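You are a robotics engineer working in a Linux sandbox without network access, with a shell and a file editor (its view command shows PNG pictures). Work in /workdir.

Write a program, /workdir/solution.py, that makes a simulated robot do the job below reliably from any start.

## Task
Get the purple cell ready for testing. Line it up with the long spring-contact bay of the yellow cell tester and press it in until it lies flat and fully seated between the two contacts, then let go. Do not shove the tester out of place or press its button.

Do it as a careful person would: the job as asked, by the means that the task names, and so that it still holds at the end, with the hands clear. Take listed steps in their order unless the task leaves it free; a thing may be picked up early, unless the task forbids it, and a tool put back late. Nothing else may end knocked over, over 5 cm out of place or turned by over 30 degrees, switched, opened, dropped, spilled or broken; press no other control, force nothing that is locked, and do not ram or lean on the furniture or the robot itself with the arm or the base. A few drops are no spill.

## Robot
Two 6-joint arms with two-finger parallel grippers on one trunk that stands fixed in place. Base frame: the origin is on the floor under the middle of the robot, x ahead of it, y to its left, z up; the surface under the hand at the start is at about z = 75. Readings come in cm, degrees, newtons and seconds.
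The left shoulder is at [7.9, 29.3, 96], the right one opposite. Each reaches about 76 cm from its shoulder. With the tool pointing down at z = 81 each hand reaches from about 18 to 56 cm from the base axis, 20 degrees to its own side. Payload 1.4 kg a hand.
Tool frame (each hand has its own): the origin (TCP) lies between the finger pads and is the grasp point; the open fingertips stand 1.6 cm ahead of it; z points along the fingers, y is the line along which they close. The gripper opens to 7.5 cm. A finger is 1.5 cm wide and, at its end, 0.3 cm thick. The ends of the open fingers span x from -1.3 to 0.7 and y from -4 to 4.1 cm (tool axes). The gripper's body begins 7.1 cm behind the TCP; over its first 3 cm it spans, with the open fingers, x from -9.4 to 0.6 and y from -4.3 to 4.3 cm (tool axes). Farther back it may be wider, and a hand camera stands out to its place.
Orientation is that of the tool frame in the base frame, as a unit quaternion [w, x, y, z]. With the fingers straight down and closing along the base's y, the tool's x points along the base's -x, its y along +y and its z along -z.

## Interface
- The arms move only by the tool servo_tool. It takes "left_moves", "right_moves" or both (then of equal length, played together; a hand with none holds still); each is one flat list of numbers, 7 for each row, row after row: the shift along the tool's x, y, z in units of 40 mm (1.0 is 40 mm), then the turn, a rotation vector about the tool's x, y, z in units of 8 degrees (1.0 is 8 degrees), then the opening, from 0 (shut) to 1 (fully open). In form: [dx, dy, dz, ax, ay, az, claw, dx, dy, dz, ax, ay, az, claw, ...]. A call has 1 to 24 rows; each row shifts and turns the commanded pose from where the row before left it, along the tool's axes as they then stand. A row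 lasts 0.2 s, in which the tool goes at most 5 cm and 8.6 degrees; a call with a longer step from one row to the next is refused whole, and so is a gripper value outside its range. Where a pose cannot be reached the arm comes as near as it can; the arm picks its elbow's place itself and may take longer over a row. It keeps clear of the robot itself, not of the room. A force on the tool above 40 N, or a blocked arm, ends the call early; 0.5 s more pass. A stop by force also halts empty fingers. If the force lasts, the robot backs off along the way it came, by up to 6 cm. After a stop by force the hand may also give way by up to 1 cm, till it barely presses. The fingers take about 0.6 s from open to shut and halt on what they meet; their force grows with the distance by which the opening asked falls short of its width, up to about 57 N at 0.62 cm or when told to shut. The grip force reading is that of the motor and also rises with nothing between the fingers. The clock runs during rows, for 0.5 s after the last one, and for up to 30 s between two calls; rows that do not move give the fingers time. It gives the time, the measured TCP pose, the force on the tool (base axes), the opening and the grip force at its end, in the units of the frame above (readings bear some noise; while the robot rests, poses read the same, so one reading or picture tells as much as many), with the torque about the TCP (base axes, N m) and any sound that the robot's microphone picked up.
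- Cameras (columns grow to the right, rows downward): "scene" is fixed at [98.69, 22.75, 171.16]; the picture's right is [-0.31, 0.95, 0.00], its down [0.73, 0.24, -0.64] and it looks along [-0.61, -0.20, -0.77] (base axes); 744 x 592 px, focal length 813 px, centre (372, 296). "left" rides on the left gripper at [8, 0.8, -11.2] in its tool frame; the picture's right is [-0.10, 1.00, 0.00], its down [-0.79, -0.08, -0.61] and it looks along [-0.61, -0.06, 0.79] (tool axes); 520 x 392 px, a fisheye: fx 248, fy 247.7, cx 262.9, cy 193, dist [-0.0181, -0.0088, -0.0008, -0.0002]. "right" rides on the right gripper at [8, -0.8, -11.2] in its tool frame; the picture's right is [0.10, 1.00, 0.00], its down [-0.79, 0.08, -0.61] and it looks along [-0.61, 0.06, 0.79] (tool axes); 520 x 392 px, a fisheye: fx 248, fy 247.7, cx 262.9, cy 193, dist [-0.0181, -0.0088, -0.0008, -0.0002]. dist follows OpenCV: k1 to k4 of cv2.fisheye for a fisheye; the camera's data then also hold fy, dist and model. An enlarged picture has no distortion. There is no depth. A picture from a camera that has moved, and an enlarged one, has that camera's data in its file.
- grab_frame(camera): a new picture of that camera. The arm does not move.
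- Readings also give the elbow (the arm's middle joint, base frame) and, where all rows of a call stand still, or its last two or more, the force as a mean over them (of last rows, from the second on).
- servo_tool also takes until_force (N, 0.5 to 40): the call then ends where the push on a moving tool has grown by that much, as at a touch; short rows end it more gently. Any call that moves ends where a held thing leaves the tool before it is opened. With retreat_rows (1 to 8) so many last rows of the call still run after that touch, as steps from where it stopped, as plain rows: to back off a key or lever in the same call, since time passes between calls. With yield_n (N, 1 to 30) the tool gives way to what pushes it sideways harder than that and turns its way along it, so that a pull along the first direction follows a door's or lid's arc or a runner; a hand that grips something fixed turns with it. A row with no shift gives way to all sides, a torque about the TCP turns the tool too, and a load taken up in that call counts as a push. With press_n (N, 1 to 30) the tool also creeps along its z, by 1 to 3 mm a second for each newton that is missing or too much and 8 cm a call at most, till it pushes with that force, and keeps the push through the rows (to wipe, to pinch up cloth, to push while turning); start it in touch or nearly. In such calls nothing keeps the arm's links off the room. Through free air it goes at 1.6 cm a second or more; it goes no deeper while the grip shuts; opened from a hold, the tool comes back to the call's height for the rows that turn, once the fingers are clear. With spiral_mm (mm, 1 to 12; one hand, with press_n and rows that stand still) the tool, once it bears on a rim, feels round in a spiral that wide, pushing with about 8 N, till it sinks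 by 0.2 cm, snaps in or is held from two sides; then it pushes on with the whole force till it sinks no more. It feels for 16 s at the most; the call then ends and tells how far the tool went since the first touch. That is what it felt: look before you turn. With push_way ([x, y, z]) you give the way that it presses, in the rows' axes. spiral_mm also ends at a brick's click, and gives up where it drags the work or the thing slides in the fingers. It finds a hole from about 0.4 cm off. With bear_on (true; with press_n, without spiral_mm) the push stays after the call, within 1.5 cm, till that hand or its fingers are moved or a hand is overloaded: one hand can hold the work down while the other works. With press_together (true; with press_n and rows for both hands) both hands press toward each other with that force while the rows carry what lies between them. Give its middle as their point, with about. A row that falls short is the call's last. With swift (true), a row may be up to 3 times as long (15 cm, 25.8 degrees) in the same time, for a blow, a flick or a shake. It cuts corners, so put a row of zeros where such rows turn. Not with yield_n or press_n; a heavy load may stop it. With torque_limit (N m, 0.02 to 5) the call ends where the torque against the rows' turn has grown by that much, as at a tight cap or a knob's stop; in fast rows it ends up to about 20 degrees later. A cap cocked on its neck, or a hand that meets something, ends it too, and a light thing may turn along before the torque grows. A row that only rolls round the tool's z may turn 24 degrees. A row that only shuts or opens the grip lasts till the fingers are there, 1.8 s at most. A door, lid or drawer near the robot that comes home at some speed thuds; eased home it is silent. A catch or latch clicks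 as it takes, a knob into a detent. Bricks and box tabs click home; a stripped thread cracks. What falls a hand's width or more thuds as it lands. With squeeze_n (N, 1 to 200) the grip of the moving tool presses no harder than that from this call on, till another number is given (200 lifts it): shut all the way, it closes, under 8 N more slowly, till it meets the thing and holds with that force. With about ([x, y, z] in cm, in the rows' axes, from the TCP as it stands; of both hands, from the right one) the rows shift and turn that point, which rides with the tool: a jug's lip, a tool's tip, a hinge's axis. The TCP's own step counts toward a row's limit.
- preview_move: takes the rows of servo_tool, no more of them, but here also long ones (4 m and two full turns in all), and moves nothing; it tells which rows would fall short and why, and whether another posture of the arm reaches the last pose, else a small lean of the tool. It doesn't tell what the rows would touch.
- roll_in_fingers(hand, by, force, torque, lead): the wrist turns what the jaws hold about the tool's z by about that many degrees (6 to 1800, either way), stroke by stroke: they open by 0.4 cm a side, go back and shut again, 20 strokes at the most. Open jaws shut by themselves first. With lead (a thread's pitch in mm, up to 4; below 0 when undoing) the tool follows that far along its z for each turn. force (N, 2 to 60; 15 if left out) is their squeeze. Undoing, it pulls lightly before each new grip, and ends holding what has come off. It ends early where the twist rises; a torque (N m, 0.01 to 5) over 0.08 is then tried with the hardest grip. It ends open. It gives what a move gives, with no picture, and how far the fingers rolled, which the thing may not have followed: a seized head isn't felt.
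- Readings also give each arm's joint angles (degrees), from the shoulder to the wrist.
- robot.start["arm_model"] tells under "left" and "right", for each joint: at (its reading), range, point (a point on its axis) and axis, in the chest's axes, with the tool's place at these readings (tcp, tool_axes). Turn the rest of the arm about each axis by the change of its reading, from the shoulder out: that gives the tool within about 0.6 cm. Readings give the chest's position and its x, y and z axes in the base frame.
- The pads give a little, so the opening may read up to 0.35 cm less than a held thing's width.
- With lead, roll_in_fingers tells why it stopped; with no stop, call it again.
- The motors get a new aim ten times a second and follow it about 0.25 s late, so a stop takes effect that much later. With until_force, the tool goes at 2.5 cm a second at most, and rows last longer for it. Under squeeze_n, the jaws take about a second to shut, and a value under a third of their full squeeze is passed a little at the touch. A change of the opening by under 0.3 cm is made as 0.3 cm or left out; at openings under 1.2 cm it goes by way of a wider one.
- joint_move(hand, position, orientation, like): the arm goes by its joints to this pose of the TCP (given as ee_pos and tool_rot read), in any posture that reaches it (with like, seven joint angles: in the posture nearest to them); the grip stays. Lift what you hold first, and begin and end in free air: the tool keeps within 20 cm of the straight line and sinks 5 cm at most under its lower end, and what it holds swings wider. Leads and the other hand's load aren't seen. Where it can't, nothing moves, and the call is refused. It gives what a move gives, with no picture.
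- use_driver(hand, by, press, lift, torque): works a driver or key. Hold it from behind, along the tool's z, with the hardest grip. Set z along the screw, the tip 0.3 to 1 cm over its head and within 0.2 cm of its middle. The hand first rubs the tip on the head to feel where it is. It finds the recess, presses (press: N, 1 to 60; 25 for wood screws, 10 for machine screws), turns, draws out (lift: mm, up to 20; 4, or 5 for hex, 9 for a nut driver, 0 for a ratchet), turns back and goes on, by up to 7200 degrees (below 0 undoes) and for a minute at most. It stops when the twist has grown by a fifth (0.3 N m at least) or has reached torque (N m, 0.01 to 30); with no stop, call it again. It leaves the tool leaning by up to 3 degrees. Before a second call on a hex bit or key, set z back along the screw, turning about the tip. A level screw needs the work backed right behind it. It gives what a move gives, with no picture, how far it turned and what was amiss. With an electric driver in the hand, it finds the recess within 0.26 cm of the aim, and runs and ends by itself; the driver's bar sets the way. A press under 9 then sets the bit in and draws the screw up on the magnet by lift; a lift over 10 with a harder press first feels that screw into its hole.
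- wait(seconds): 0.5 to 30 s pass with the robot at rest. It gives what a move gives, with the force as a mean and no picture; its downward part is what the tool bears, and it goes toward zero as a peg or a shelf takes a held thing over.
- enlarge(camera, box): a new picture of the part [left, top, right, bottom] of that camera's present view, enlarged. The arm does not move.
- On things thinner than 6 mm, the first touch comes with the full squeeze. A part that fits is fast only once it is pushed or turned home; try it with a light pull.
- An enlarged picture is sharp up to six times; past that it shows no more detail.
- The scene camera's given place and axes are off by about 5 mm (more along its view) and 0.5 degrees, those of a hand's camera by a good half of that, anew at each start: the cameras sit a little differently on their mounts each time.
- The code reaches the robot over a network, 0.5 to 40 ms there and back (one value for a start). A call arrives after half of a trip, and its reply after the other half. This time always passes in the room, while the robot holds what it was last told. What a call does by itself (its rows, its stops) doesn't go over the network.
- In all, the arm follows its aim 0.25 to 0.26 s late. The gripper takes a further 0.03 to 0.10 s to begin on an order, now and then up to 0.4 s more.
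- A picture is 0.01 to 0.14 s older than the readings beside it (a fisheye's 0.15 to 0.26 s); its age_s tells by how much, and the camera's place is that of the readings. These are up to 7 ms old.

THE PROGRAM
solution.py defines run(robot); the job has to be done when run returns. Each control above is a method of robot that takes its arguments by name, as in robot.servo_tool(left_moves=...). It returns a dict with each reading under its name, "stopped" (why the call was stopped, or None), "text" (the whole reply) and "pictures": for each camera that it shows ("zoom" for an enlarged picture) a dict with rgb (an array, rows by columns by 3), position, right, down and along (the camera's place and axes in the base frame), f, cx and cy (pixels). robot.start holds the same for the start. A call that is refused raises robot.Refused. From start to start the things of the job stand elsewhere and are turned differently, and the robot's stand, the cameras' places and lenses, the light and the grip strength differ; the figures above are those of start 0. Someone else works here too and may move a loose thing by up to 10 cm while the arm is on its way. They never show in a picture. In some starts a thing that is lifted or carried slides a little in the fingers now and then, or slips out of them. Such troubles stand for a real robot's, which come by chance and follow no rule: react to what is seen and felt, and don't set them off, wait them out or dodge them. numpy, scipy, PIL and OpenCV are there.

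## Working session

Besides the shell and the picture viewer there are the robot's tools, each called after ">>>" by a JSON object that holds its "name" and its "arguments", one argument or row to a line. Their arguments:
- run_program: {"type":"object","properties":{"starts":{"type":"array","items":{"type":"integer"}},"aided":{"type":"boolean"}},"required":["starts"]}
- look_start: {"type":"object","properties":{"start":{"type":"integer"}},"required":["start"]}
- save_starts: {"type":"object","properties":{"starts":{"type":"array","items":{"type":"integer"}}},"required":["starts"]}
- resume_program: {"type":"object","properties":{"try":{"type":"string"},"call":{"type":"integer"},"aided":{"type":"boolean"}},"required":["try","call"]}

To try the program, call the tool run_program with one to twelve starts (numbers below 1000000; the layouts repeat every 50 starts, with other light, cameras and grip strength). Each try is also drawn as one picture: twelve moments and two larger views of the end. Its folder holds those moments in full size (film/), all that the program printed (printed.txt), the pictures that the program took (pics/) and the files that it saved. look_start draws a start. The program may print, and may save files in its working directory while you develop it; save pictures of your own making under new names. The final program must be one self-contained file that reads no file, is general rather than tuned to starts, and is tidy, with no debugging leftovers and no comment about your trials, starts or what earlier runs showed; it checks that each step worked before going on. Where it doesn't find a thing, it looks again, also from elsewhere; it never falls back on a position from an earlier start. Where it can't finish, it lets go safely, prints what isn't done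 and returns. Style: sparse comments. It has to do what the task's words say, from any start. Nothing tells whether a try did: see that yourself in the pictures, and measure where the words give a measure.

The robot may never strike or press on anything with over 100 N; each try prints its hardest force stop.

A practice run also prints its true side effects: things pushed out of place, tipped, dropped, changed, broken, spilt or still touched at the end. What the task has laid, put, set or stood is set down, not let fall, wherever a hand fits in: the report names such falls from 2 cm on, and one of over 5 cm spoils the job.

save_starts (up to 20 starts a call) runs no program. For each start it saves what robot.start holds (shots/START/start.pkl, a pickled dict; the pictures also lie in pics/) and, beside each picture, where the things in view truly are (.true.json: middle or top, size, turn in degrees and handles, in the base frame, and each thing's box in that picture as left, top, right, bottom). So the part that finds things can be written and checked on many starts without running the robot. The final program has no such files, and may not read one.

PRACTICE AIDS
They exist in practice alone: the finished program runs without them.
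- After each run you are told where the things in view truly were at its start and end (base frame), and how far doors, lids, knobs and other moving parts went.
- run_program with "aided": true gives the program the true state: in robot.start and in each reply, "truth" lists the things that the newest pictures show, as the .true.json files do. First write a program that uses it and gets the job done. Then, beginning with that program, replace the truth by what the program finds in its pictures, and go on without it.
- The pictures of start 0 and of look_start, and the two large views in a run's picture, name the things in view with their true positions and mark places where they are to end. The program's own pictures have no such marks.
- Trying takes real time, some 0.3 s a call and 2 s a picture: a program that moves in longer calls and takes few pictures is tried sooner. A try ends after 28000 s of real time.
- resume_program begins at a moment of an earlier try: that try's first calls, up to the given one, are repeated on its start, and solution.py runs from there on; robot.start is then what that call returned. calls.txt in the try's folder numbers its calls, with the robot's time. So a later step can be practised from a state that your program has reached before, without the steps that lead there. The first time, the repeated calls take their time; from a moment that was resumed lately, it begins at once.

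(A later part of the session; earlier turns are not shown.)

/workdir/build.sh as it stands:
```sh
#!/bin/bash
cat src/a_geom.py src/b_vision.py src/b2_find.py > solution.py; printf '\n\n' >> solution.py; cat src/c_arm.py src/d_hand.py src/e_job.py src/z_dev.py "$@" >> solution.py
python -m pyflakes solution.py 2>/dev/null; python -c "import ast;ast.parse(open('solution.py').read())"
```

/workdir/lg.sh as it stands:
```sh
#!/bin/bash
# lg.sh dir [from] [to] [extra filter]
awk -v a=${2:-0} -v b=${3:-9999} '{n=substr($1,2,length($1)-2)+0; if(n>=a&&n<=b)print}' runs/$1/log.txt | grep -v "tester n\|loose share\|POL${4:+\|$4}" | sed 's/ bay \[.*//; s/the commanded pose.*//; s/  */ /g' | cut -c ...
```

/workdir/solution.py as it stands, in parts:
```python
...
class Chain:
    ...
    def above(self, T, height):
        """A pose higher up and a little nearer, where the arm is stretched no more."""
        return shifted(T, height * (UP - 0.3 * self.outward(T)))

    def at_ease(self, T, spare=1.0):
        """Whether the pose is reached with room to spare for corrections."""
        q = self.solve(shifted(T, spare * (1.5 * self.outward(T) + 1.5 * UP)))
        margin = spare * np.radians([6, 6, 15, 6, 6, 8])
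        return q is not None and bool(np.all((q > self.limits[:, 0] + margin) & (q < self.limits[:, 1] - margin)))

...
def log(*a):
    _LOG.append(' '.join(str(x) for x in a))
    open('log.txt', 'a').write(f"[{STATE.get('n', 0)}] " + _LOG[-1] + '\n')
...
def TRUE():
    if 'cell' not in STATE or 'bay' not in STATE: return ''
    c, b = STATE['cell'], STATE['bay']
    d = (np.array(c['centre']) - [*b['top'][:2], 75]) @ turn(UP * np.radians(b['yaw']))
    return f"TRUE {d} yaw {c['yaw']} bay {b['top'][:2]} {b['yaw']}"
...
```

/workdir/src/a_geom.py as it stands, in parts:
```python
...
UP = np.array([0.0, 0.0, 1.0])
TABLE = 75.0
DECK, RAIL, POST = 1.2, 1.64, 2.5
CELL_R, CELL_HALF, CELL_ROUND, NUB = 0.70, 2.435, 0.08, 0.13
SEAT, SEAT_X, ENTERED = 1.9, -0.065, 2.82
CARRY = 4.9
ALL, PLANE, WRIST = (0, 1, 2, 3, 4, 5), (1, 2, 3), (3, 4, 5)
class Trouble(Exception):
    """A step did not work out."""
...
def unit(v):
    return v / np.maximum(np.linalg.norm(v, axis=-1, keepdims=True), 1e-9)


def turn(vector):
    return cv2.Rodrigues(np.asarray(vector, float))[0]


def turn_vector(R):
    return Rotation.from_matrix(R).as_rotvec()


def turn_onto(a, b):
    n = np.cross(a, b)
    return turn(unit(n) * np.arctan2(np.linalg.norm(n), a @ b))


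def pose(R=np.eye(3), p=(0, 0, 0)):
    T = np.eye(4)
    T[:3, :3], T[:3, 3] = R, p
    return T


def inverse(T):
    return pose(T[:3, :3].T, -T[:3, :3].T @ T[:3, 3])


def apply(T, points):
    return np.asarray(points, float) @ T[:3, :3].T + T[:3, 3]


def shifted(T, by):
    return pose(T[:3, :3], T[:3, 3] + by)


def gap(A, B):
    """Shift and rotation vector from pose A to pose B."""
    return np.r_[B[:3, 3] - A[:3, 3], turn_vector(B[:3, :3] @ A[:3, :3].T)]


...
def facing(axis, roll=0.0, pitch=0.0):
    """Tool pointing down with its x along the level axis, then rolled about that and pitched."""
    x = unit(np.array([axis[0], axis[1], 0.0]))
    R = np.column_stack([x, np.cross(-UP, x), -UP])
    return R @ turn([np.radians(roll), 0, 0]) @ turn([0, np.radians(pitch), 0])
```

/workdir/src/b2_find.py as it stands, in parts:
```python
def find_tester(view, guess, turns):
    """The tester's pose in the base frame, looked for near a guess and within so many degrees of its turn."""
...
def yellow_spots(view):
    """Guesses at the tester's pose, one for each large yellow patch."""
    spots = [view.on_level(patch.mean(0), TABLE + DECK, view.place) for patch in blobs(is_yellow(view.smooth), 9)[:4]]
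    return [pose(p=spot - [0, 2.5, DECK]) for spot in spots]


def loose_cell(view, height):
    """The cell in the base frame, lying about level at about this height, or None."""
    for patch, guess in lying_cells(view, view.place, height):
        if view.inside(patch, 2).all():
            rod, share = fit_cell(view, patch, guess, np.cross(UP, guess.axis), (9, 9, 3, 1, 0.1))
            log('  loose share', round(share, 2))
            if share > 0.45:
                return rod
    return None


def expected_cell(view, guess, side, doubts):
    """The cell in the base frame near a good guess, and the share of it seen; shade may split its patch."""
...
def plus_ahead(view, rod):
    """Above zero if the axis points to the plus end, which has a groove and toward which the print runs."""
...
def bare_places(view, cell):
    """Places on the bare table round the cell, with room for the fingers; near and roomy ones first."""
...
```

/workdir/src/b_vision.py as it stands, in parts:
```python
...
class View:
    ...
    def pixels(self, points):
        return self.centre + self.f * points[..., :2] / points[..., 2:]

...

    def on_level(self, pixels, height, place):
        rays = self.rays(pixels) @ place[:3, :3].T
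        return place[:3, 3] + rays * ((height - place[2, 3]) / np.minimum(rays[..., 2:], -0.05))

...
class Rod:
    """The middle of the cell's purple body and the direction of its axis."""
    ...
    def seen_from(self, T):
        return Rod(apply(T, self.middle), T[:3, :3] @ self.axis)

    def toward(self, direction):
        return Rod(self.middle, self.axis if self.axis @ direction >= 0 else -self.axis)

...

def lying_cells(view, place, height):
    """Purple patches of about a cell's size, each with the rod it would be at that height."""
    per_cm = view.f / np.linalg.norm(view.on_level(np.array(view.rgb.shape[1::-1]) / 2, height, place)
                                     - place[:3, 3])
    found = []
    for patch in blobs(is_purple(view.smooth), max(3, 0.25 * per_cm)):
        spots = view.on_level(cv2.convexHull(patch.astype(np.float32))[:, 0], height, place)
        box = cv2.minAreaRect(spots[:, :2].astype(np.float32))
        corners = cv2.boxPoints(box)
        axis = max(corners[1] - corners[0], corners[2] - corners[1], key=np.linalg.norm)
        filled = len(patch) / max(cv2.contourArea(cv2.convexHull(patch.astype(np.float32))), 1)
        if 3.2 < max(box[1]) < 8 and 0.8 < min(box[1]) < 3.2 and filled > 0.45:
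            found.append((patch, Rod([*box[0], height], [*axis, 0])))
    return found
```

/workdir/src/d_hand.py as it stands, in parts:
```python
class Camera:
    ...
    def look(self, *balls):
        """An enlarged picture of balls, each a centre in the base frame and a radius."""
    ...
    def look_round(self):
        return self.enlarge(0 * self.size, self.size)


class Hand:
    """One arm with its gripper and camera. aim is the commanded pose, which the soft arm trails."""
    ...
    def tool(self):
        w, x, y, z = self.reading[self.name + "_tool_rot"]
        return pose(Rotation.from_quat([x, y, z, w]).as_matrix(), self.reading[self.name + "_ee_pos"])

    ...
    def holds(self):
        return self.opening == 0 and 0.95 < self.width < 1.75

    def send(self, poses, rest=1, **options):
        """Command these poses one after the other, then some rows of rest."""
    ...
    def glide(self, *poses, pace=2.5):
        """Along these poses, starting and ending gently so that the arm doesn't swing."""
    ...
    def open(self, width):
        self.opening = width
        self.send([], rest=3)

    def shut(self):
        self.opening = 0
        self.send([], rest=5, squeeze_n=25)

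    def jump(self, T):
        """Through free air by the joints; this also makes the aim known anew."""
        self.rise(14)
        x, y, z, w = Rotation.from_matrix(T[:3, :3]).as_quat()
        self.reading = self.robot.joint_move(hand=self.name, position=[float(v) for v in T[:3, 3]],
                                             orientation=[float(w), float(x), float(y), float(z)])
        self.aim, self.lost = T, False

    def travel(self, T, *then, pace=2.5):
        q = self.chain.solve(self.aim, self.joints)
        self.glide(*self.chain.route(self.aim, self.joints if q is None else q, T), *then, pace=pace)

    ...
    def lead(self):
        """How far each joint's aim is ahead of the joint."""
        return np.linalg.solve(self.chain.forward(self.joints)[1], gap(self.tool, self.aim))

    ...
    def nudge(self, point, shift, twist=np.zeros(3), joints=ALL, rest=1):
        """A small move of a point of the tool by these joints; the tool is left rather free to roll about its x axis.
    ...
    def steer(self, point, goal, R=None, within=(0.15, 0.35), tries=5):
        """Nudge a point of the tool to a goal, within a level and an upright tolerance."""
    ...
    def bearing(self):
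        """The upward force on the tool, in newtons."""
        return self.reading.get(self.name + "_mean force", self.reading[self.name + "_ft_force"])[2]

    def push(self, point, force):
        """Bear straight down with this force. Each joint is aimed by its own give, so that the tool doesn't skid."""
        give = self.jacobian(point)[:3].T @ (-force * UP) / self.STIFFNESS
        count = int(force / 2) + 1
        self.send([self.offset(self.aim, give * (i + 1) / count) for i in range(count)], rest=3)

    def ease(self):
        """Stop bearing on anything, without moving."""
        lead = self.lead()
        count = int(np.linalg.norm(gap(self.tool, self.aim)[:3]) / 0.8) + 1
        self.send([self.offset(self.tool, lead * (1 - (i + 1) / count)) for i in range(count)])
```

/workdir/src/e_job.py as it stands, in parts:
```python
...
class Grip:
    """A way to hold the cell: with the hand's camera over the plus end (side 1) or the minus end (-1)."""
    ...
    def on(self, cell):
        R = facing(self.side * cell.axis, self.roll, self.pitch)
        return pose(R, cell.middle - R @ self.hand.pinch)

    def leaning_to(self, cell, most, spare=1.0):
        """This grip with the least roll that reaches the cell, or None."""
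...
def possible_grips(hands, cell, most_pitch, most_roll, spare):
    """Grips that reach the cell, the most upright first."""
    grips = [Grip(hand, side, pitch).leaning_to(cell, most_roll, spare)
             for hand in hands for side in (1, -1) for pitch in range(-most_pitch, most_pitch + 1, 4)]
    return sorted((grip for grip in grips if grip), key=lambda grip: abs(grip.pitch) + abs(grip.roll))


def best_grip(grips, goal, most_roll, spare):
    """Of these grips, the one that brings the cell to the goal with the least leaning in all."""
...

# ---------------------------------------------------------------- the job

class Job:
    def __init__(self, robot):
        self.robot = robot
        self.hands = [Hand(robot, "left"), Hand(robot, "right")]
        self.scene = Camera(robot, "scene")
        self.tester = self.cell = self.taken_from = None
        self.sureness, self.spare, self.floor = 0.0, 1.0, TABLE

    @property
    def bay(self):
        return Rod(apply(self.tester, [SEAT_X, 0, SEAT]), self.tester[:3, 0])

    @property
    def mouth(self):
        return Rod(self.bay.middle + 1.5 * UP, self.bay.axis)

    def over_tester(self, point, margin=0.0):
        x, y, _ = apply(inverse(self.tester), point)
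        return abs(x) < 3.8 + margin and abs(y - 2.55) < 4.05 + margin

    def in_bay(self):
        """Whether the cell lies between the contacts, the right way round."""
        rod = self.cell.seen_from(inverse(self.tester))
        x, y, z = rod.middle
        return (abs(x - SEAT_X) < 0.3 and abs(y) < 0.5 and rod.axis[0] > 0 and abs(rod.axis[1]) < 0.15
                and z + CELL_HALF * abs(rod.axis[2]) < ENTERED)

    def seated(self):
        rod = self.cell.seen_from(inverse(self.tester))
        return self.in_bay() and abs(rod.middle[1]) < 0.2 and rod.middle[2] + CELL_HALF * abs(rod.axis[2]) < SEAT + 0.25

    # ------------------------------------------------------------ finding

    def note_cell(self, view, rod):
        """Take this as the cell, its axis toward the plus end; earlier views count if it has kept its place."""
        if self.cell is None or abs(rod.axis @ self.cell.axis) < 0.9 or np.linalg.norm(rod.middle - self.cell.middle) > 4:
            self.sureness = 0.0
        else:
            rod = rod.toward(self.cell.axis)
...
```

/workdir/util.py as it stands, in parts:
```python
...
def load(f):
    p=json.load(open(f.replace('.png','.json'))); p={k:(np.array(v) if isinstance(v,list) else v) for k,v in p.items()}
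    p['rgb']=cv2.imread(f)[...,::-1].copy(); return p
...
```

```bash
cd /workdir; python - <<'E'
p='src/d_hand.py'; s=open(p).read()
s=s.replace('''        self.rise(14)
        x, y, z, w''','''        x, y, z, w''')
open(p,'w').write(s)
p='src/e_job.py'; s=open(p).read()
head=s[:s.index('# ---------------------------------------------------------------- the job')]
s=head+'''# ---------------------------------------------------------------- the job

class Job:
    def __init__(self, robot):
        self.robot = robot
        self.hands = [Hand(robot, "left"), Hand(robot, "right")]
        self.scene = Camera(robot, "scene")
        self.tester = self.cell = self.taken_from = None
        self.sureness, self.spare, self.floor, self.attempts_held = 0.0, 1.0, TABLE, 0

    @property
    def bay(self):
        return Rod(apply(self.tester, [SEAT_X, 0, SEAT]), self.tester[:3, 0])

    @property
    def mouth(self):
        return Rod(self.bay.middle + 1.5 * UP, self.bay.axis)

    def over_tester(self, point, margin=0.0):
        x, y, _ = apply(inverse(self.tester), point)
        return abs(x) < 3.8 + margin and abs(y - 2.55) < 4.05 + margin

    def in_bay(self):
        """Whether the cell lies between the contacts, the right way round."""
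        rod = self.cell.seen_from(inverse(self.tester))
        x, y, z = rod.middle
        return (abs(x - SEAT_X) < 0.3 and abs(y) < 0.5 and rod.axis[0] > 0 and abs(rod.axis[1]) < 0.15
                and z + CELL_HALF * abs(rod.axis[2]) < ENTERED + 0.1)

    def seated(self):
        rod = self.cell.seen_from(inverse(self.tester))
        return self.in_bay() and abs(rod.middle[1]) < 0.2 and rod.middle[2] + CELL_HALF * abs(rod.axis[2]) < SEAT + 0.25

    # ------------------------------------------------------------ finding

    def note_cell(self, view, rod):
        """Take this as the cell, its axis toward the plus end; earlier views count if it has kept its place."""
        if self.cell is None or abs(rod.axis @ self.cell.axis) < 0.9 or np.linalg.norm(rod.middle - self.cell.middle) > 4:
            self.sureness = 0.0
        else:
            rod = rod.toward(self.cell.axis)
        sureness = 0.7 * self.sureness + plus_ahead(view, rod)
        self.cell, self.sureness = rod.toward(sureness * rod.axis), abs(sureness)
        log('cell', self.cell.middle, self.cell.axis, round(self.sureness, 1))

    def spot_tester(self, camera, whole):
        for guess in yellow_spots(whole):
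            tester = find_tester(camera.look((apply(guess, [0, 2.5, DECK]), 8)), guess, 180)
            if tester is not None:
                eye = whole.place[:3, 3]
                origin = eye + (tester[:3, 3] - eye) * (eye[2] - TABLE) / (eye[2] - tester[2, 3])
                self.tester = pose(turn_onto(tester[:3, 2], UP) @ tester[:3, :3], origin)
                log('tester', self.tester[:3, 3], self.tester[:3, 0])
                return True
        return False

    def spot_cell(self, camera, whole):
        for _, guess in lying_cells(whole, TABLE + CELL_R):
            view = camera.look((guess.middle, 5))
            rod = loose_cell(view, TABLE + CELL_R)
            if rod is not None:
                ends = view.pixels(apply(inverse(view.place), rod.middle + np.outer([-2, 2], rod.axis)))
                a, b = view.on_level(ends, TABLE + SEAT + 0.3)
                if not self.over_tester((a + b) / 2):
                    a, b = view.on_level(ends, TABLE + CELL_R)
                self.note_cell(view, rod)
                self.cell = Rod((a + b) / 2, b - a).toward(self.cell.axis)
                return True
        return False

    def park(self, hand):
        place = hand.chain.points[0] * [1, 1.15, 0] + [19, 0, TABLE + 23]
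        if not hand.held and np.linalg.norm(hand.tool[:3, 3] - place) > 3:
            hand.rise(14)
            hand.jump(pose(facing([-1, 0]), place))

    def outlooks(self):
        """Cameras to look with: that of the scene, then the hands' from several places."""
        yield self.scene
        for hand in self.hands:
            if hand.held:
                yield hand.camera
            self.park(hand)
        yield self.scene
        for hand in () if any(hand.held for hand in self.hands) else self.hands:
            foot = hand.chain.points[0] * [1, 1, 0]
            for angle in (40, 15, 65):
                outward = turn(-np.sign(foot[1]) * np.radians(angle) * UP)[:, 0]
                hand.jump(pose(facing(np.cross(UP, outward)), foot + 38 * outward + (TABLE + 15) * UP))
                hand.send([], rest=3)
                yield hand.camera
            self.park(hand)

    def survey(self, need_cell):
        need_tester = True
        for camera in self.outlooks():
            whole = camera.look_round()
            need_tester = need_tester and not self.spot_tester(camera, whole)
            need_cell = need_cell and (need_tester or not self.spot_cell(camera, whole))
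            if not need_tester and not need_cell:
                return
        raise Trouble(f"the {'tester' if need_tester else 'cell'} is not to be seen")

    def see_tester(self, hand):
        """Find the tester from close by; the picture also shows what the hand holds."""
        held = [(apply(hand.tool, hand.held.middle), 3.2)] if hand.held else []
        for radius, turns in ((5.5, 0), (10, 180)):
            view = hand.camera.look((apply(self.tester, [0, 1.8, 2]), radius), *held)
            tester = find_tester(view, self.tester, turns)
            if tester is not None:
                self.tester = tester
                return view
        raise Trouble("the tester is not where it was")

    def see_on_tester(self, hand):
        """The tester and the cell on it, from one picture. Between the contacts the cell has no play lengthwise."""
        last = self.cell.seen_from(inverse(self.tester))
        view = self.see_tester(hand)
        self.cell = last.seen_from(self.tester)
        rod, share = expected_cell(view, self.cell, np.cross(UP, self.cell.axis), (2, 2, 2, 0.5, 0.3))
        x, y, z = apply(inverse(self.tester), rod.middle)
        if abs(x - SEAT_X) < 0.4 and abs(y) < 0.6:
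            guess = Rod(apply(self.tester, [SEAT_X, y, z]), self.bay.axis)
            between, agreeing = expected_cell(view, guess, self.tester[:3, 1], (0.05, 0.2, 0.6, 0.05, 0.1))
            log('  free', np.array([x, y, z]), rod.seen_from(inverse(self.tester)).axis, round(share, 2))
            if agreeing > share - 0.06:
                rod, share = between, agreeing
        if share < 0.35:
            raise Trouble("the cell is not where it was")
        self.note_cell(view, rod)
        log('on tester', self.cell.seen_from(inverse(self.tester)).middle, self.cell.seen_from(inverse(self.tester)).axis, round(share, 2), TRUE())

    def see_loose(self, hand, radius):
        if self.over_tester(self.cell.middle, 1):
            return self.see_on_tester(hand)
        for radius in (radius, 14):
            view = hand.camera.look((self.cell.middle, radius))
            for _, guess in lying_cells(view, self.cell.middle[2])[:1] if radius > 10 else ():
                view = hand.camera.look((guess.middle, 6))
            rod = loose_cell(view, self.cell.middle[2])
            if rod is not None:
                return self.note_cell(view, rod)
        raise Trouble("the cell is not where it was")

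    def see_held(self, hand, view=None):
        """Find the cell in the fingers anew, for it may have slid.

        Its ends show best against the table, so in a picture of the tester its place lengthwise is kept.
        """
        if not hand.holds():
            raise Trouble("the cell is not in the fingers")
        tool, last, rod, share = hand.tool, hand.held, None, 0.0
        if view is not None:
            guess = Rod(last.middle + last.axis * ((hand.gauged - last.middle) @ last.axis), last.axis)
            rod, share = expected_cell(view, guess.seen_from(tool), tool[:3, 1], (0.015, 0.1, 0.4, 0.03, 0.15))
        if share < 0.3:
            view = view or hand.camera.look((apply(tool, last.middle), 4))
            anew, agreeing = expected_cell(view, last.seen_from(tool), tool[:3, 1], (0.6, 0.25, 0.6, 0.04, 0.15))
            if agreeing > share + 0.1:
                rod, share, hand.gauged = anew, agreeing, apply(inverse(tool), anew.middle)
        if share < 0.2 or np.linalg.norm(rod.middle - apply(tool, hand.pinch)) > 3:
            raise Trouble("the cell is not to be seen in the fingers")
        hand.held = rod.seen_from(inverse(tool))
        log('  held', hand.held.middle, hand.held.axis, round(share, 2), hand.width)
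        return rod

    # ------------------------------------------------------------ picking up

    def plan(self):
        """A grip, and where to lay the cell for a new grip if none takes it straight to the bay."""
        on_tester = self.over_tester(self.cell.middle)
        grips = possible_grips(self.hands, self.cell, 12, 36 if on_tester else 12, self.spare)
        grip = best_grip(grips, self.mouth, 36, self.spare)
        if grip:
            return grip, None
        grips = grips or possible_grips(self.hands, self.cell, 32, 20, 0.5)
        for hand in self.hands:
            self.park(hand)
        bearers = [hand for hand in self.hands if best_grip([Grip(hand, 1, 0), Grip(hand, -1, 0)], self.mouth, 36, self.spare)]
        for place in bare_places(self.scene.look_round(), self.cell) if grips else ():
            near = [hand for hand in bearers if 25 < np.linalg.norm((place - hand.chain.points[0])[:2]) < 51]
            for angle in (0, 180, 60, -60, 120, -120) if near else ():
                there = Rod(place, turn(np.radians(angle) * UP) @ self.bay.axis)
                if best_grip(possible_grips(near, there, 0, 0, self.spare + 0.7), self.mouth, 36, self.spare):
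                    grip = best_grip(grips[:8], there, 8, self.spare)
                    if grip:
                        return grip, there
        raise Trouble("no hand can bring the cell to the bay")

    def approach(self, grip):
        """Bring the open fingers over the cell, wherever it has got to; False if this grip does not reach it there."""
        hand, chain = grip.hand, grip.hand.chain
        for other in self.hands:
            if other is not hand:
                self.park(other)
        hand.opening = 3.0
        T, close = grip.on(self.cell), False
        hand.rise(9)
        hand.travel(chain.above(T, 10), chain.above(T, 7))
        for _ in range(8):
            self.see_loose(hand, 4.5 if close else 7)
            change, T = gap(T, grip.on(self.cell)), grip.on(self.cell)
            if not chain.at_ease(T, 0.25):
                return False
            if np.linalg.norm(change[:2]) > (1.5 if close else 3.5) or np.linalg.norm(change[3:]) > 0.3:
                hand.rise(6)
                hand.travel(chain.above(T, 7))
                close = False
            elif close:
                return True
            else:
                hand.glide(shifted(T, 2.8 * UP), pace=1.5)
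                close = True
        raise Trouble("the cell does not keep its place")

    def touch_down(self, hand, point, goal):
        """Lower till the tool comes to rest on something, keeping a point of it over the goal."""
        stalls = 0
        for _ in range(14):
            before = apply(hand.tool, point)
            hand.nudge(point, (goal - before) * [1, 1, 0] - 0.4 * UP)
            log('  down', apply(hand.tool, point) - goal, np.degrees(hand.lead()), hand.bearing())
            stalls = stalls + 1 if before[2] - apply(hand.tool, point)[2] < 0.1 else 0
            if stalls > 1 and hand.bearing() > 2.8 or stalls > 2:
                return hand.ease()
        raise Trouble("the fingers met nothing")

    def pick(self, grip):
        hand = grip.hand
        for _ in range(3):
            cell = self.cell
            R = turn_onto(unit(cell.axis * [1, 1, 0]), cell.axis) @ grip.on(cell)[:3, :3]
            hand.steer(hand.pinch, cell.middle + 1.7 * UP, R, (0.2, 0.4))
            hand.send([], rest=1)
            self.see_loose(hand, 4)
            change = np.linalg.norm(self.cell.middle - cell.middle)
            if change > 2 or self.cell.axis @ cell.axis < 0.95:
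                raise Trouble("the cell has moved")
            if change < 0.5:
                break
        cell = self.cell
        hand.steer(hand.pinch, cell.middle + 0.7 * UP, R, (0.2, 0.3), 3)
        height = apply(inverse(self.tester), cell.middle)[2] if self.over_tester(cell.middle) else CELL_R
        if height > RAIL:
            hand.open(2.4)
            hand.steer(hand.pinch, cell.middle + max(0.2, 2.5 - height) * UP, R, (0.12, 0.15))
        else:
            self.taken_from = cell if height == CELL_R else self.taken_from
            self.touch_down(hand, hand.pinch, cell.middle)
            if abs(grip.roll) > 5:
                hand.open(2.0)
                self.touch_down(hand, hand.pinch, cell.middle)
        width = hand.opening
        hand.shut()
        log('shut', hand.width, apply(hand.tool, hand.pinch) - cell.middle, TRUE())
        hand.held, self.attempts_held = Rod(hand.pinch, R.T @ cell.axis), 0
        self.floor = apply(hand.tool, hand.pinch)[2] - height
        self.floor = self.see_held(hand).middle[2] - height
        middle = hand.held.middle
        if height < RAIL:
            depth = (CELL_R - (width / 2 + 0.3) * abs(R[2, 1]) - 0.4 * abs(R[2, 0])) / abs(R[2, 2])
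            hand.tips = np.array([hand.tips[0], middle[1], middle[2] + depth])
        self.lift(hand)
        self.see_held(hand)

    def lift(self, hand):
        """Raise the held cell just high enough to clear the tester, so that it cannot fall far."""
        middle = hand.held.middle
        start = apply(hand.tool, middle)
        if start[2] < self.floor + CARRY - 1.6:
            hand.nudge(middle, 1.2 * UP)
        hand.steer(middle, np.r_[start[:2], self.floor + CARRY - 0.2], None, (1.0, 0.45), 3)
        hand.send([], rest=1)

    def carry(self, hand, goal, most_roll):
        """Bring the held cell level above the goal; gives the grip that it then has."""
        side = np.sign(hand.held.axis[0])
        pitch = np.degrees(np.arcsin(side * hand.held.axis[2]))
        grips = (Grip(hand, side, level).leaning_to(goal, most_roll, spare) for level, spare in ((pitch, 1), (pitch, 0.4)))
        grip = next((grip for grip in grips if grip), None)
        if grip is None:
            raise Trouble("the cell cannot be brought there with this grip")
        log('carry', side, grip.roll, pitch, TRUE())
        R = grip.on(goal)[:3, :3]
        hand.travel(pose(R, np.r_[goal.middle[:2], self.floor + CARRY] - R @ hand.held.middle), pace=2.0)
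        return grip

    def let_go(self, hand):
        self.cell, hand.held = hand.held.seen_from(hand.tool), None
        hand.open(2.1)
        start, back = apply(hand.tool, hand.tips), -hand.tool[:3, 2]
        for rise in (0.9, 1.9):
            hand.nudge(hand.tips, start + rise * back - apply(hand.tool, hand.tips))
        hand.open(3.5)

    def set_down(self, hand, place):
        self.carry(hand, place, 20)
        self.see_held(hand)
        hand.steer(hand.held.middle, np.r_[place.middle[:2], self.floor + 2.4], None, (0.5, 0.5), 3)
        self.touch_down(hand, hand.held.middle, place.middle)
        self.let_go(hand)

    # ------------------------------------------------------------ putting in

    def insert(self, hand):
        """Lower the cell between the contacts, watching it and the tester in the same picture, and let go."""
        low = 2.4 + 0.008 * abs(self.carry(hand, self.mouth, 44).roll)
        bias, stalls, sank_from = 0.0, 0, None
        for _ in range(70):
            cell = self.see_held(hand, self.see_tester(hand))
            middle, axes = hand.held.middle, self.tester[:3, :3]
            x, y, z = apply(inverse(self.tester), cell.middle) - [SEAT_X + bias, 0, 0]
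            twist = turn_vector(turn_onto(cell.axis, self.bay.axis))
            skew = np.degrees(np.linalg.norm(twist))
            stalls = stalls + 1 if sank_from is not None and sank_from - z < 0.1 else 0
            sank_from = None
            log('at', np.array([x + bias, y, z]), np.degrees(twist @ axes), 'lead', np.degrees(hand.lead()), hand.bearing(), TRUE())
            if np.hypot(x, y) > 3.5 or skew > 20:
                if z < 4:
                    self.lift(hand)
                self.carry(hand, self.mouth, 44)
            elif z < ENTERED and abs(x) < 0.3 and abs(y) < 0.5:
                if z < low + 0.1 or stalls > 1:
                    hand.ease()
                    return self.let_go(hand)
                sank_from = z
                hand.nudge(middle, axes @ [0, -y, -np.clip(z - low, 0.2, 0.35)], joints=PLANE, rest=2)
            elif z < 3.15 and (stalls > 1 or abs(x) > 0.09 or abs(y) > 0.4):
                log('blocked', x + bias, z)
                if stalls > 1 and abs(x) < 0.09:
                    # resting on a contact the cell's height is known, which tells the error along the line of sight
                    off = x + bias + 0.7 * np.sign(hand.held.axis[0]) * (BLOCKED - z)
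                    bias = np.clip(x + bias - 0.09 * np.sign(off), -0.2, 0.2)
                hand.ease()
                hand.nudge(middle, axes @ [0, 0, 3.55 - z], joints=PLANE, rest=2)
            elif z > 3.95 or abs(x) > 0.35 or abs(y) > 0.5 or skew > 2.5:
                height = max(3.6, z - 0.8) if np.hypot(x, y) < 0.8 and skew < 8 else max(z, 4.0)
                hand.nudge(middle, axes @ [-x, -y, height - z], twist, rest=2)
            elif z > 3.15 and (abs(x) > 0.05 or abs(y) > 0.25):
                hand.nudge(middle, axes @ [-x, -y, 0], twist * UP, WRIST, rest=2)
            else:
                sank_from = z
                hand.nudge(middle, axes @ [0, -y, -np.clip(z - 2.7, 0.35, 0.6)], joints=PLANE, rest=2)
        raise Trouble("the cell would not line up with the bay")

    def press(self, hand, force):
        """Press on the cell, nearer its higher end, with the tips of the nearly shut fingers astride its back."""
        R, astride = hand.tool[:3, :3], hand.tips + [0, 0, 0.5]
        slope = self.cell.axis @ self.tester[:3, 2]
        goal = self.cell.middle + np.clip(8 * slope, -1, 1) * self.cell.axis
        hand.steer(astride, goal - 0.8 * R[:, 2], R, (0.15, 0.3))
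        hand.open(0.9)
        hand.steer(astride, goal - 0.5 * R[:, 2], R, (0.12, 0.35))
        log('astride', (apply(hand.tool, astride) - goal) @ self.tester[:3, :3], hand.width, TRUE())
        hand.heard = ""
        hand.nudge(astride, goal - apply(hand.tool, astride) - 0.3 * UP)
        log('touch', (apply(hand.tool, astride) - goal) @ self.tester[:3, :3], np.degrees(hand.lead()), hand.bearing(), hand.heard, TRUE())
        hand.push(astride, force)
        log('pushed', (apply(hand.tool, astride) - goal) @ self.tester[:3, :3], np.degrees(hand.lead()), hand.bearing(), hand.heard, hand.width, TRUE())
        hand.ease()
        start = apply(hand.tool, astride)
        for rise in (0.9, 1.8):
            hand.nudge(astride, start + rise * unit(UP - R[:, 2]) - apply(hand.tool, astride))
        hand.open(3.5)

    def seat(self, hand):
        for force in (13, 19, 27, None):
            self.see_on_tester(hand)
            if self.seated():
                return
            if not self.in_bay():
                raise Trouble("the cell does not lie between the contacts")
            if force:
                self.press(hand, force)
        raise Trouble("the cell does not go all the way in")

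    # ------------------------------------------------------------ the whole

    def holder(self):
        return next((hand for hand in self.hands if hand.held), None)

    def attempt(self):
        """Whether the cell is seated; it is not if it was only laid elsewhere."""
        hand = self.holder()
        if hand and self.attempts_held > 1 and self.taken_from:
            self.set_down(hand, self.taken_from)
            return False
        self.attempts_held += 1
        self.survey(need_cell=hand is None)
        if hand is None:
            for _ in range(4):
                grip, place = self.plan()
                log('plan', grip.hand.name, grip.side, grip.roll, grip.pitch, place and (place.middle, place.axis))
                if self.approach(grip):
                    break
            else:
                raise Trouble("the cell is out of reach")
            hand = grip.hand
            if not self.in_bay():
                self.pick(grip)
            if hand.held and place:
                self.set_down(hand, place)
                return False
        if hand.held:
            self.insert(hand)
        self.seat(hand)
        return True

    def withdraw(self):
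        """Bring the hands up into free air; a held cell only as high as it is carried."""
        for hand in self.hands:
            if hand.held and hand.holds():
                self.lift(hand)
                continue
            hand.held = None
            if hand.opening < 2 and hand.width > 0.95:
                hand.open(2.4)
            hand.rise(14)
            if hand.lost:
                hand.jump(hand.tool)

    def give_up(self):
        """Lay a held cell down, where it was taken from or else right here, and clear the hands."""
        hand = self.holder()
        for step in (lambda: self.set_down(hand, self.taken_from or self.cell),
                     lambda: self.touch_down(hand, hand.pinch, apply(hand.tool, hand.pinch)),
                     lambda: self.let_go(hand), self.withdraw):
            try:
                if self.holder() or step == self.withdraw:
                    step()
            except (Trouble, self.robot.Refused):
                continue

    def run(self):
        problem = None
        for _ in range(12):
            try:
                self.withdraw()
                if self.attempt():
                    self.withdraw()
                    print("The cell is seated in the tester.")
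                    return
            except (Trouble, self.robot.Refused) as trouble:
                problem = trouble
                log('TROUBLE', trouble, TRUE())
                print('TROUBLE', trouble)
        self.give_up()
        print(f"Not done: the cell is not seated, because {problem}.")


def run(robot):
    Job(robot).run()
'''
open(p,'w').write(s)
p='src/a_geom.py'; s=open(p).read()
s=s.replace("SEAT, SEAT_X, ENTERED = 1.9, -0.065, 2.82","SEAT, SEAT_X, ENTERED, BLOCKED = 1.9, -0.065, 2.75, 2.97")
open(p,'w').write(s)
p='src/b_vision.py'; s=open(p).read()
s=s.replace('''    def on_level(self, pixels, height, place):
        rays = self.rays(pixels) @ place[:3, :3].T
        return place[:3, 3] + rays * ((height - place[2, 3]) / np.minimum(rays[..., 2:], -0.05))''','''    def on_level(self, pixels, height):
        rays = self.rays(pixels) @ self.place[:3, :3].T
        return self.place[:3, 3] + rays * ((height - self.place[2, 3]) / np.minimum(rays[..., 2:], -0.05))''')
s=s.replace('def lying_cells(view, place, height):','def lying_cells(view, height):')
s=s.replace('''np.linalg.norm(view.on_level(np.array(view.rgb.shape[1::-1]) / 2, height, place)
                                     - place[:3, 3])''','''np.linalg.norm(view.on_level(view.centre, height) - view.place[:3, 3])''')
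s=s.replace("[:, 0], height, place)","[:, 0], height)")
open(p,'w').write(s)
p='src/b2_find.py'; s=open(p).read()
s=s.replace("TABLE + DECK, view.place)","TABLE + DECK)").replace("lying_cells(view, view.place, height)","lying_cells(view, height)")
open(p,'w').write(s)
E
./build.sh; grep -n "view.centre\|self.centre" solution.py; python - <<'E'
import json,glob
for f in sorted(glob.glob('/workdir/runs/016_start3/pics/*zoom*.json'))[:5]:
    j=json.load(open(f)); print(j['cx'],j['cy'],j.get('width'),j.get('height'))
E
```

```text
85:        self.f, self.centre = picture["f"], np.array([picture["cx"], picture["cy"]]) - 0.5
90:        return self.centre + self.f * points[..., :2] / points[..., 2:]
93:        return unit(np.concatenate([(pixels - self.centre) / self.f,
381:    per_cm = view.f / np.linalg.norm(view.on_level(view.centre, height) - view.place[:3, 3])
1291:            pickle.dump(dict(rgb=view.rgb, f=view.f, centre=view.centre, place=view.place, middle=rod.middle, axis=rod.axis, sign=s), open(f"pol_{STATE['n']:03d}.pkl", 'wb'))
372.0 296.0 None None
-303.3 -170.2 None None
256.7 -665.3 None None
342.9 466.8 None None
280.6 445.7 None None
```

```bash
cd /workdir; python - <<'E'
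p='src/b_vision.py'; s=open(p).read()
s=s.replace("view.on_level(view.centre, height) - view.place[:3, 3])","view.on_level(np.array(view.rgb.shape[1::-1]) / 2, height) - view.place[:3, 3])")
open(p,'w').write(s)
E
cat > /tmp/x_press.py <<'E'

def _run(robot):
    j = Job(robot); h = j.hands[0]; h.tips = np.array([-0.3, 0.15, 2.0])
    j.tester = pose(turn(UP * np.radians(46)), [56.56, 1.3, 75.07]); j.cell = Rod([56.56, 1.3, 77.57], [0.67, 0.71, 0.22])
    j.see_on_tester(h)
    for f in (13, 19):
        j.press(h, f); j.see_on_tester(h)
        if j.seated(): break
E
./build.sh /tmp/x_press.py
```

```text
(no output)
```

>>> {"name": "resume_program", "arguments": {
  "try": "016_start36",
  "call": 189,
  "aided": true
}}

```text
start 36: the program ran to its end; ended at 205 s after 27 calls; force stops 0; side effects: cell purple is still touched; picture: runs/019_start36/film.png
truly, at the start (base frame, cm): lithium cell middle [43.8, -13.2, 75.7], turned -38.0 degrees; tester bay top [55.9, 0.6, 76.2], turned 45.0 degrees; right pad reverse key middle [45.5, -29.2, 77.5], slid to -0.0 (shut 0.0, open 0.2); lithium cell middle [46.5, -25.7, 75.9], turned -129.0 degrees; left pad reverse key middle [49.7, -24.1, 77.5], slid to -0.0 (shut 0.0, open 0.2); remote control lid middle [48.1, -26.9, 77.0], turned to -0.0 degrees (shut 0.0, open 125.0); right pad outer key middle [45.7, -31.1, 77.5], slid to -0.0 (shut 0.0, open 0.2); left pad inner key middle [49.7, -26.0, 77.5], slid to -0.0 (shut 0.0, open 0.2); right pad forward key middle [47.6, -31.0, 77.5], slid to -0.0 (shut 0.0, open 0.2); left pad outer key middle [51.6, -23.9, 77.5], slid to -0.0 (shut 0.0, open 0.2); remote control middle [48.2, -27.1, 76.0], turned -129.0 degrees; left pad forward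 key middle [51.7, -25.8, 77.5], slid to -0.0 (shut 0.0, open 0.2); near small motor middle [47.0, -35.2, 75.8], turned 53.0 degrees; near gear motor middle [46.0, -37.0, 75.5], turned 71.0 degrees; far small motor middle [54.5, -33.9, 75.8], turned 49.0 degrees; far gear motor middle [54.0, -35.9, 75.5], turned 41.0 degrees
truly, at the end (base frame, cm): lithium cell middle [56.1, 0.5, 77.6], turned 34.0 degrees; tester bay top [56.0, 0.6, 76.2], turned 45.0 degrees; test button middle [55.6, 3.8, 76.5], slid to -0.0 (shut 0.0, open 0.2); cell tester middle [54.1, 2.5, 76.2], turned 45.0 degrees; craft stick offcut middle [69.1, 1.9, 75.1], turned -35.0 degrees; craft stick middle [65.4, -11.0, 75.1], turned -132.0 degrees; craft stick middle [71.1, -5.2, 75.1], turned -127.0 degrees; craft stick middle [67.8, -9.5, 75.1], turned -125.0 degrees; craft stick middle [70.2, -8.1, 75.1], turned -132.0 degrees; cardboard plate middle [80.6, 2.8, 75.1], turned -131.0 degrees; craft stick offcut middle [78.5, -8.5, 75.1], turned -95.0 degrees; lithium cell middle [29.0, -45.3, 76.1], turned -134.0 degrees; craft stick offcut middle [81.3, -7.5, 75.1], turned 160.0 degrees; cell tray middle [30.8, -47.0, 75.7], turned -135.0 degrees; spare motor middle [19.4, -49.2, 75.8], turned -75.0 degrees; bottle cap middle [77.0, -19.2, 76.0], turned -105.0 degrees
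truly, parts that move: right pad reverse key slides from 0 (shut) to 2 (open) mm: -0 at the start, -0 to -0 on the way, -0 at the end; left pad reverse key slides from 0 (shut) to 2 (open) mm: -0 at the start, -0 to -0 on the way, -0 at the end; remote control lid turns from 0 (shut) to 125 (open) degrees: -0 at the start, -0 to -0 on the way, -0 at the end; right pad outer key slides from 0 (shut) to 2 (open) mm: -0 at the start, -0 to -0 on the way, -0 at the end; left pad inner key slides from 0 (shut) to 2 (open) mm: -0 at the start, -0 to -0 on the way, -0 at the end; right pad forward key slides from 0 (shut) to 2 (open) mm: -0 at the start, -0 to -0 on the way, -0 at the end; left pad outer key slides from 0 (shut) to 2 (open) mm: -0 at the start, -0 to -0 on the way, -0 at the end; left pad forward key slides from 0 (shut) to 2 (open) mm: -0 at the start, -0 to -0 on the way, -0 at the end
ine 1148, in press
    hand.push(astride, force)
    ~~~~~~~~~^^^^^^^^^^^^^^^^
  File "solution.py", line 741, in push
    self.send([self.offset(self.aim, give * (i + 1) / count) for i in range(count)], rest=3)
    ~~~~~~~~~^^^^^^^^^^^^^^^^^^^^^^^^^^^^^^^^^^^^^^^^^^^^^^^^^^^^^^^^^^^^^^^^^^^^^^^^^^^^^^^
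  File "solution.py", line 643, in send
    raise Trouble(f"the {self.name} arm did not finish a move ({reason})")
<run_path>.Trouble: the left arm did not finish a move (stopped in row 13 (left hand): the arm was blocked (hand on something outside); the commanded pose is now the measured one)
```

```bash
cd /workdir; ./lg.sh 019_start36 | head -20
```

```text
[1] free [-0.04 -0.03 2.5 ] [0.98 0.02 0.22] 0.78
[1] cell [56.57 1.25 77.52] [0.67 0.71 0.22] 0.3
[1] on tester [-0.06 -0.04 2.47] [0.98 0.02 0.21] 0.78 
[8] astride [0.11 0.17 0.58] 1.0 
[9] touch [-0. 0.04 -0.29] [ 0.16 2.1 -0.66 -0.45 -0.32 0.36] 1.1 
[10] pushed [-0.12 -0.13 -0.67] [ 0.16 3.82 6.74 4.36 -1.59 1.36] 13.63 0.86 
[15] free [-0.03 0.01 2.46] [0.97 0.01 0.24] 0.97
[15] cell [56.48 1.31 77.47] [0.68 0.7 0.24] 0.4
[15] on tester [-0.05 0. 2.43] [0.97 0.01 0.23] 0.97 
[22] astride [0.01 0.08 0.59] 0.96 
[23] touch [ 0. 0.02 -0.2 ] [ 0.13 2.21 -0.72 -0.36 -0.19 0.25] 0.8 
[24] STOPPED stopped in row 13 (left hand): the arm was blocked (hand on something outside); 
[24] Traceback (most recent call last):
 File "solution.py", line 1297, in run
 _run(Spy(robot))
 ~~~~^^^^^^^^^^^^
 File "solution.py", line 1307, in _run
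 j.press(h, f); j.see_on_tester(h)
 ~~~~~~~^^^^^^
 File "solution.py", line 1148, in press
```

View /workdir/runs/019_start36/film.png

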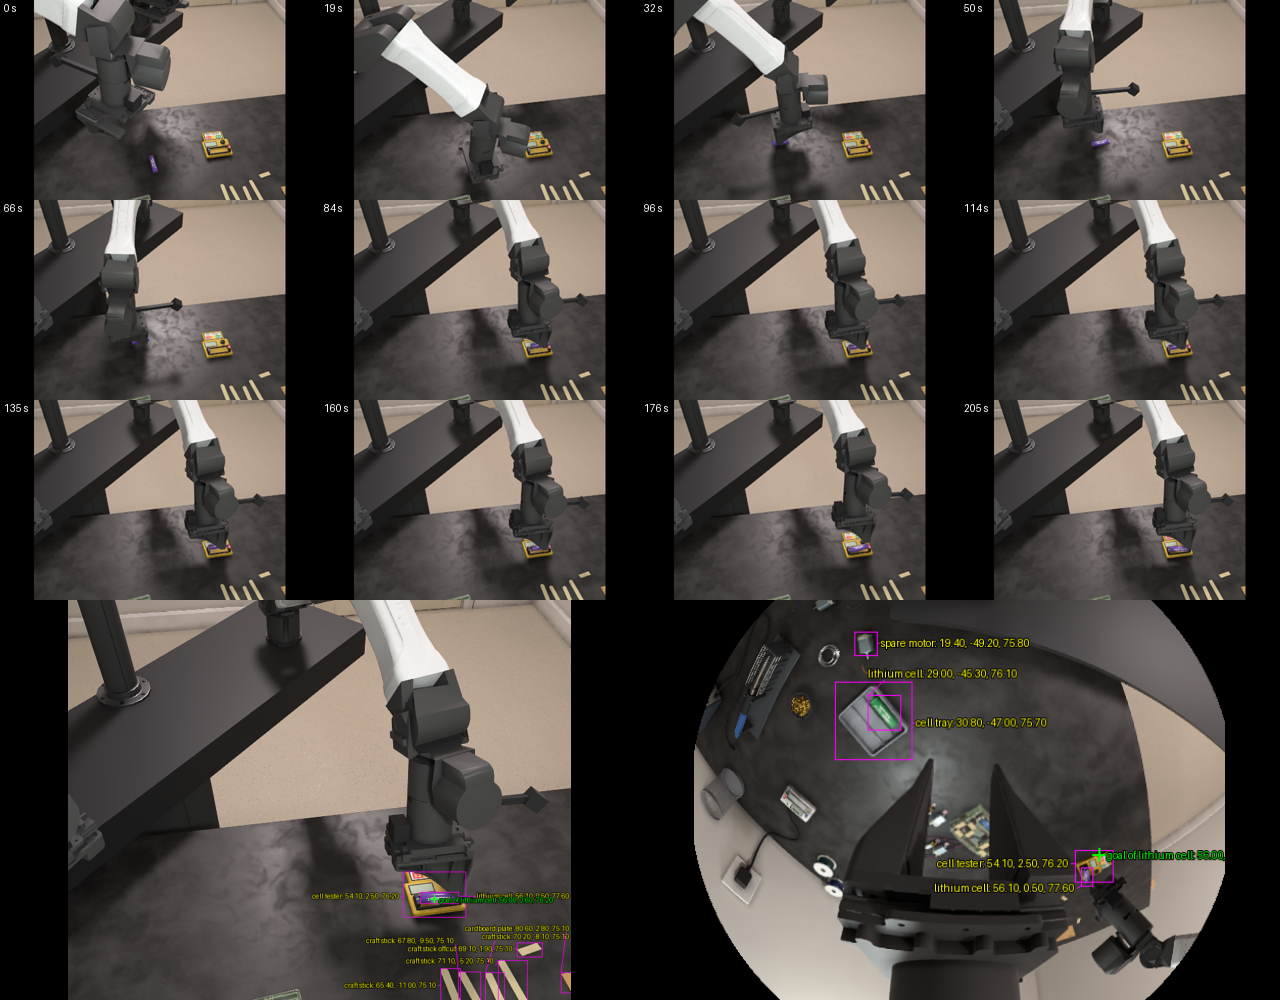

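```bash
cd /workdir; ./build.sh
```

```text
(no output)
```

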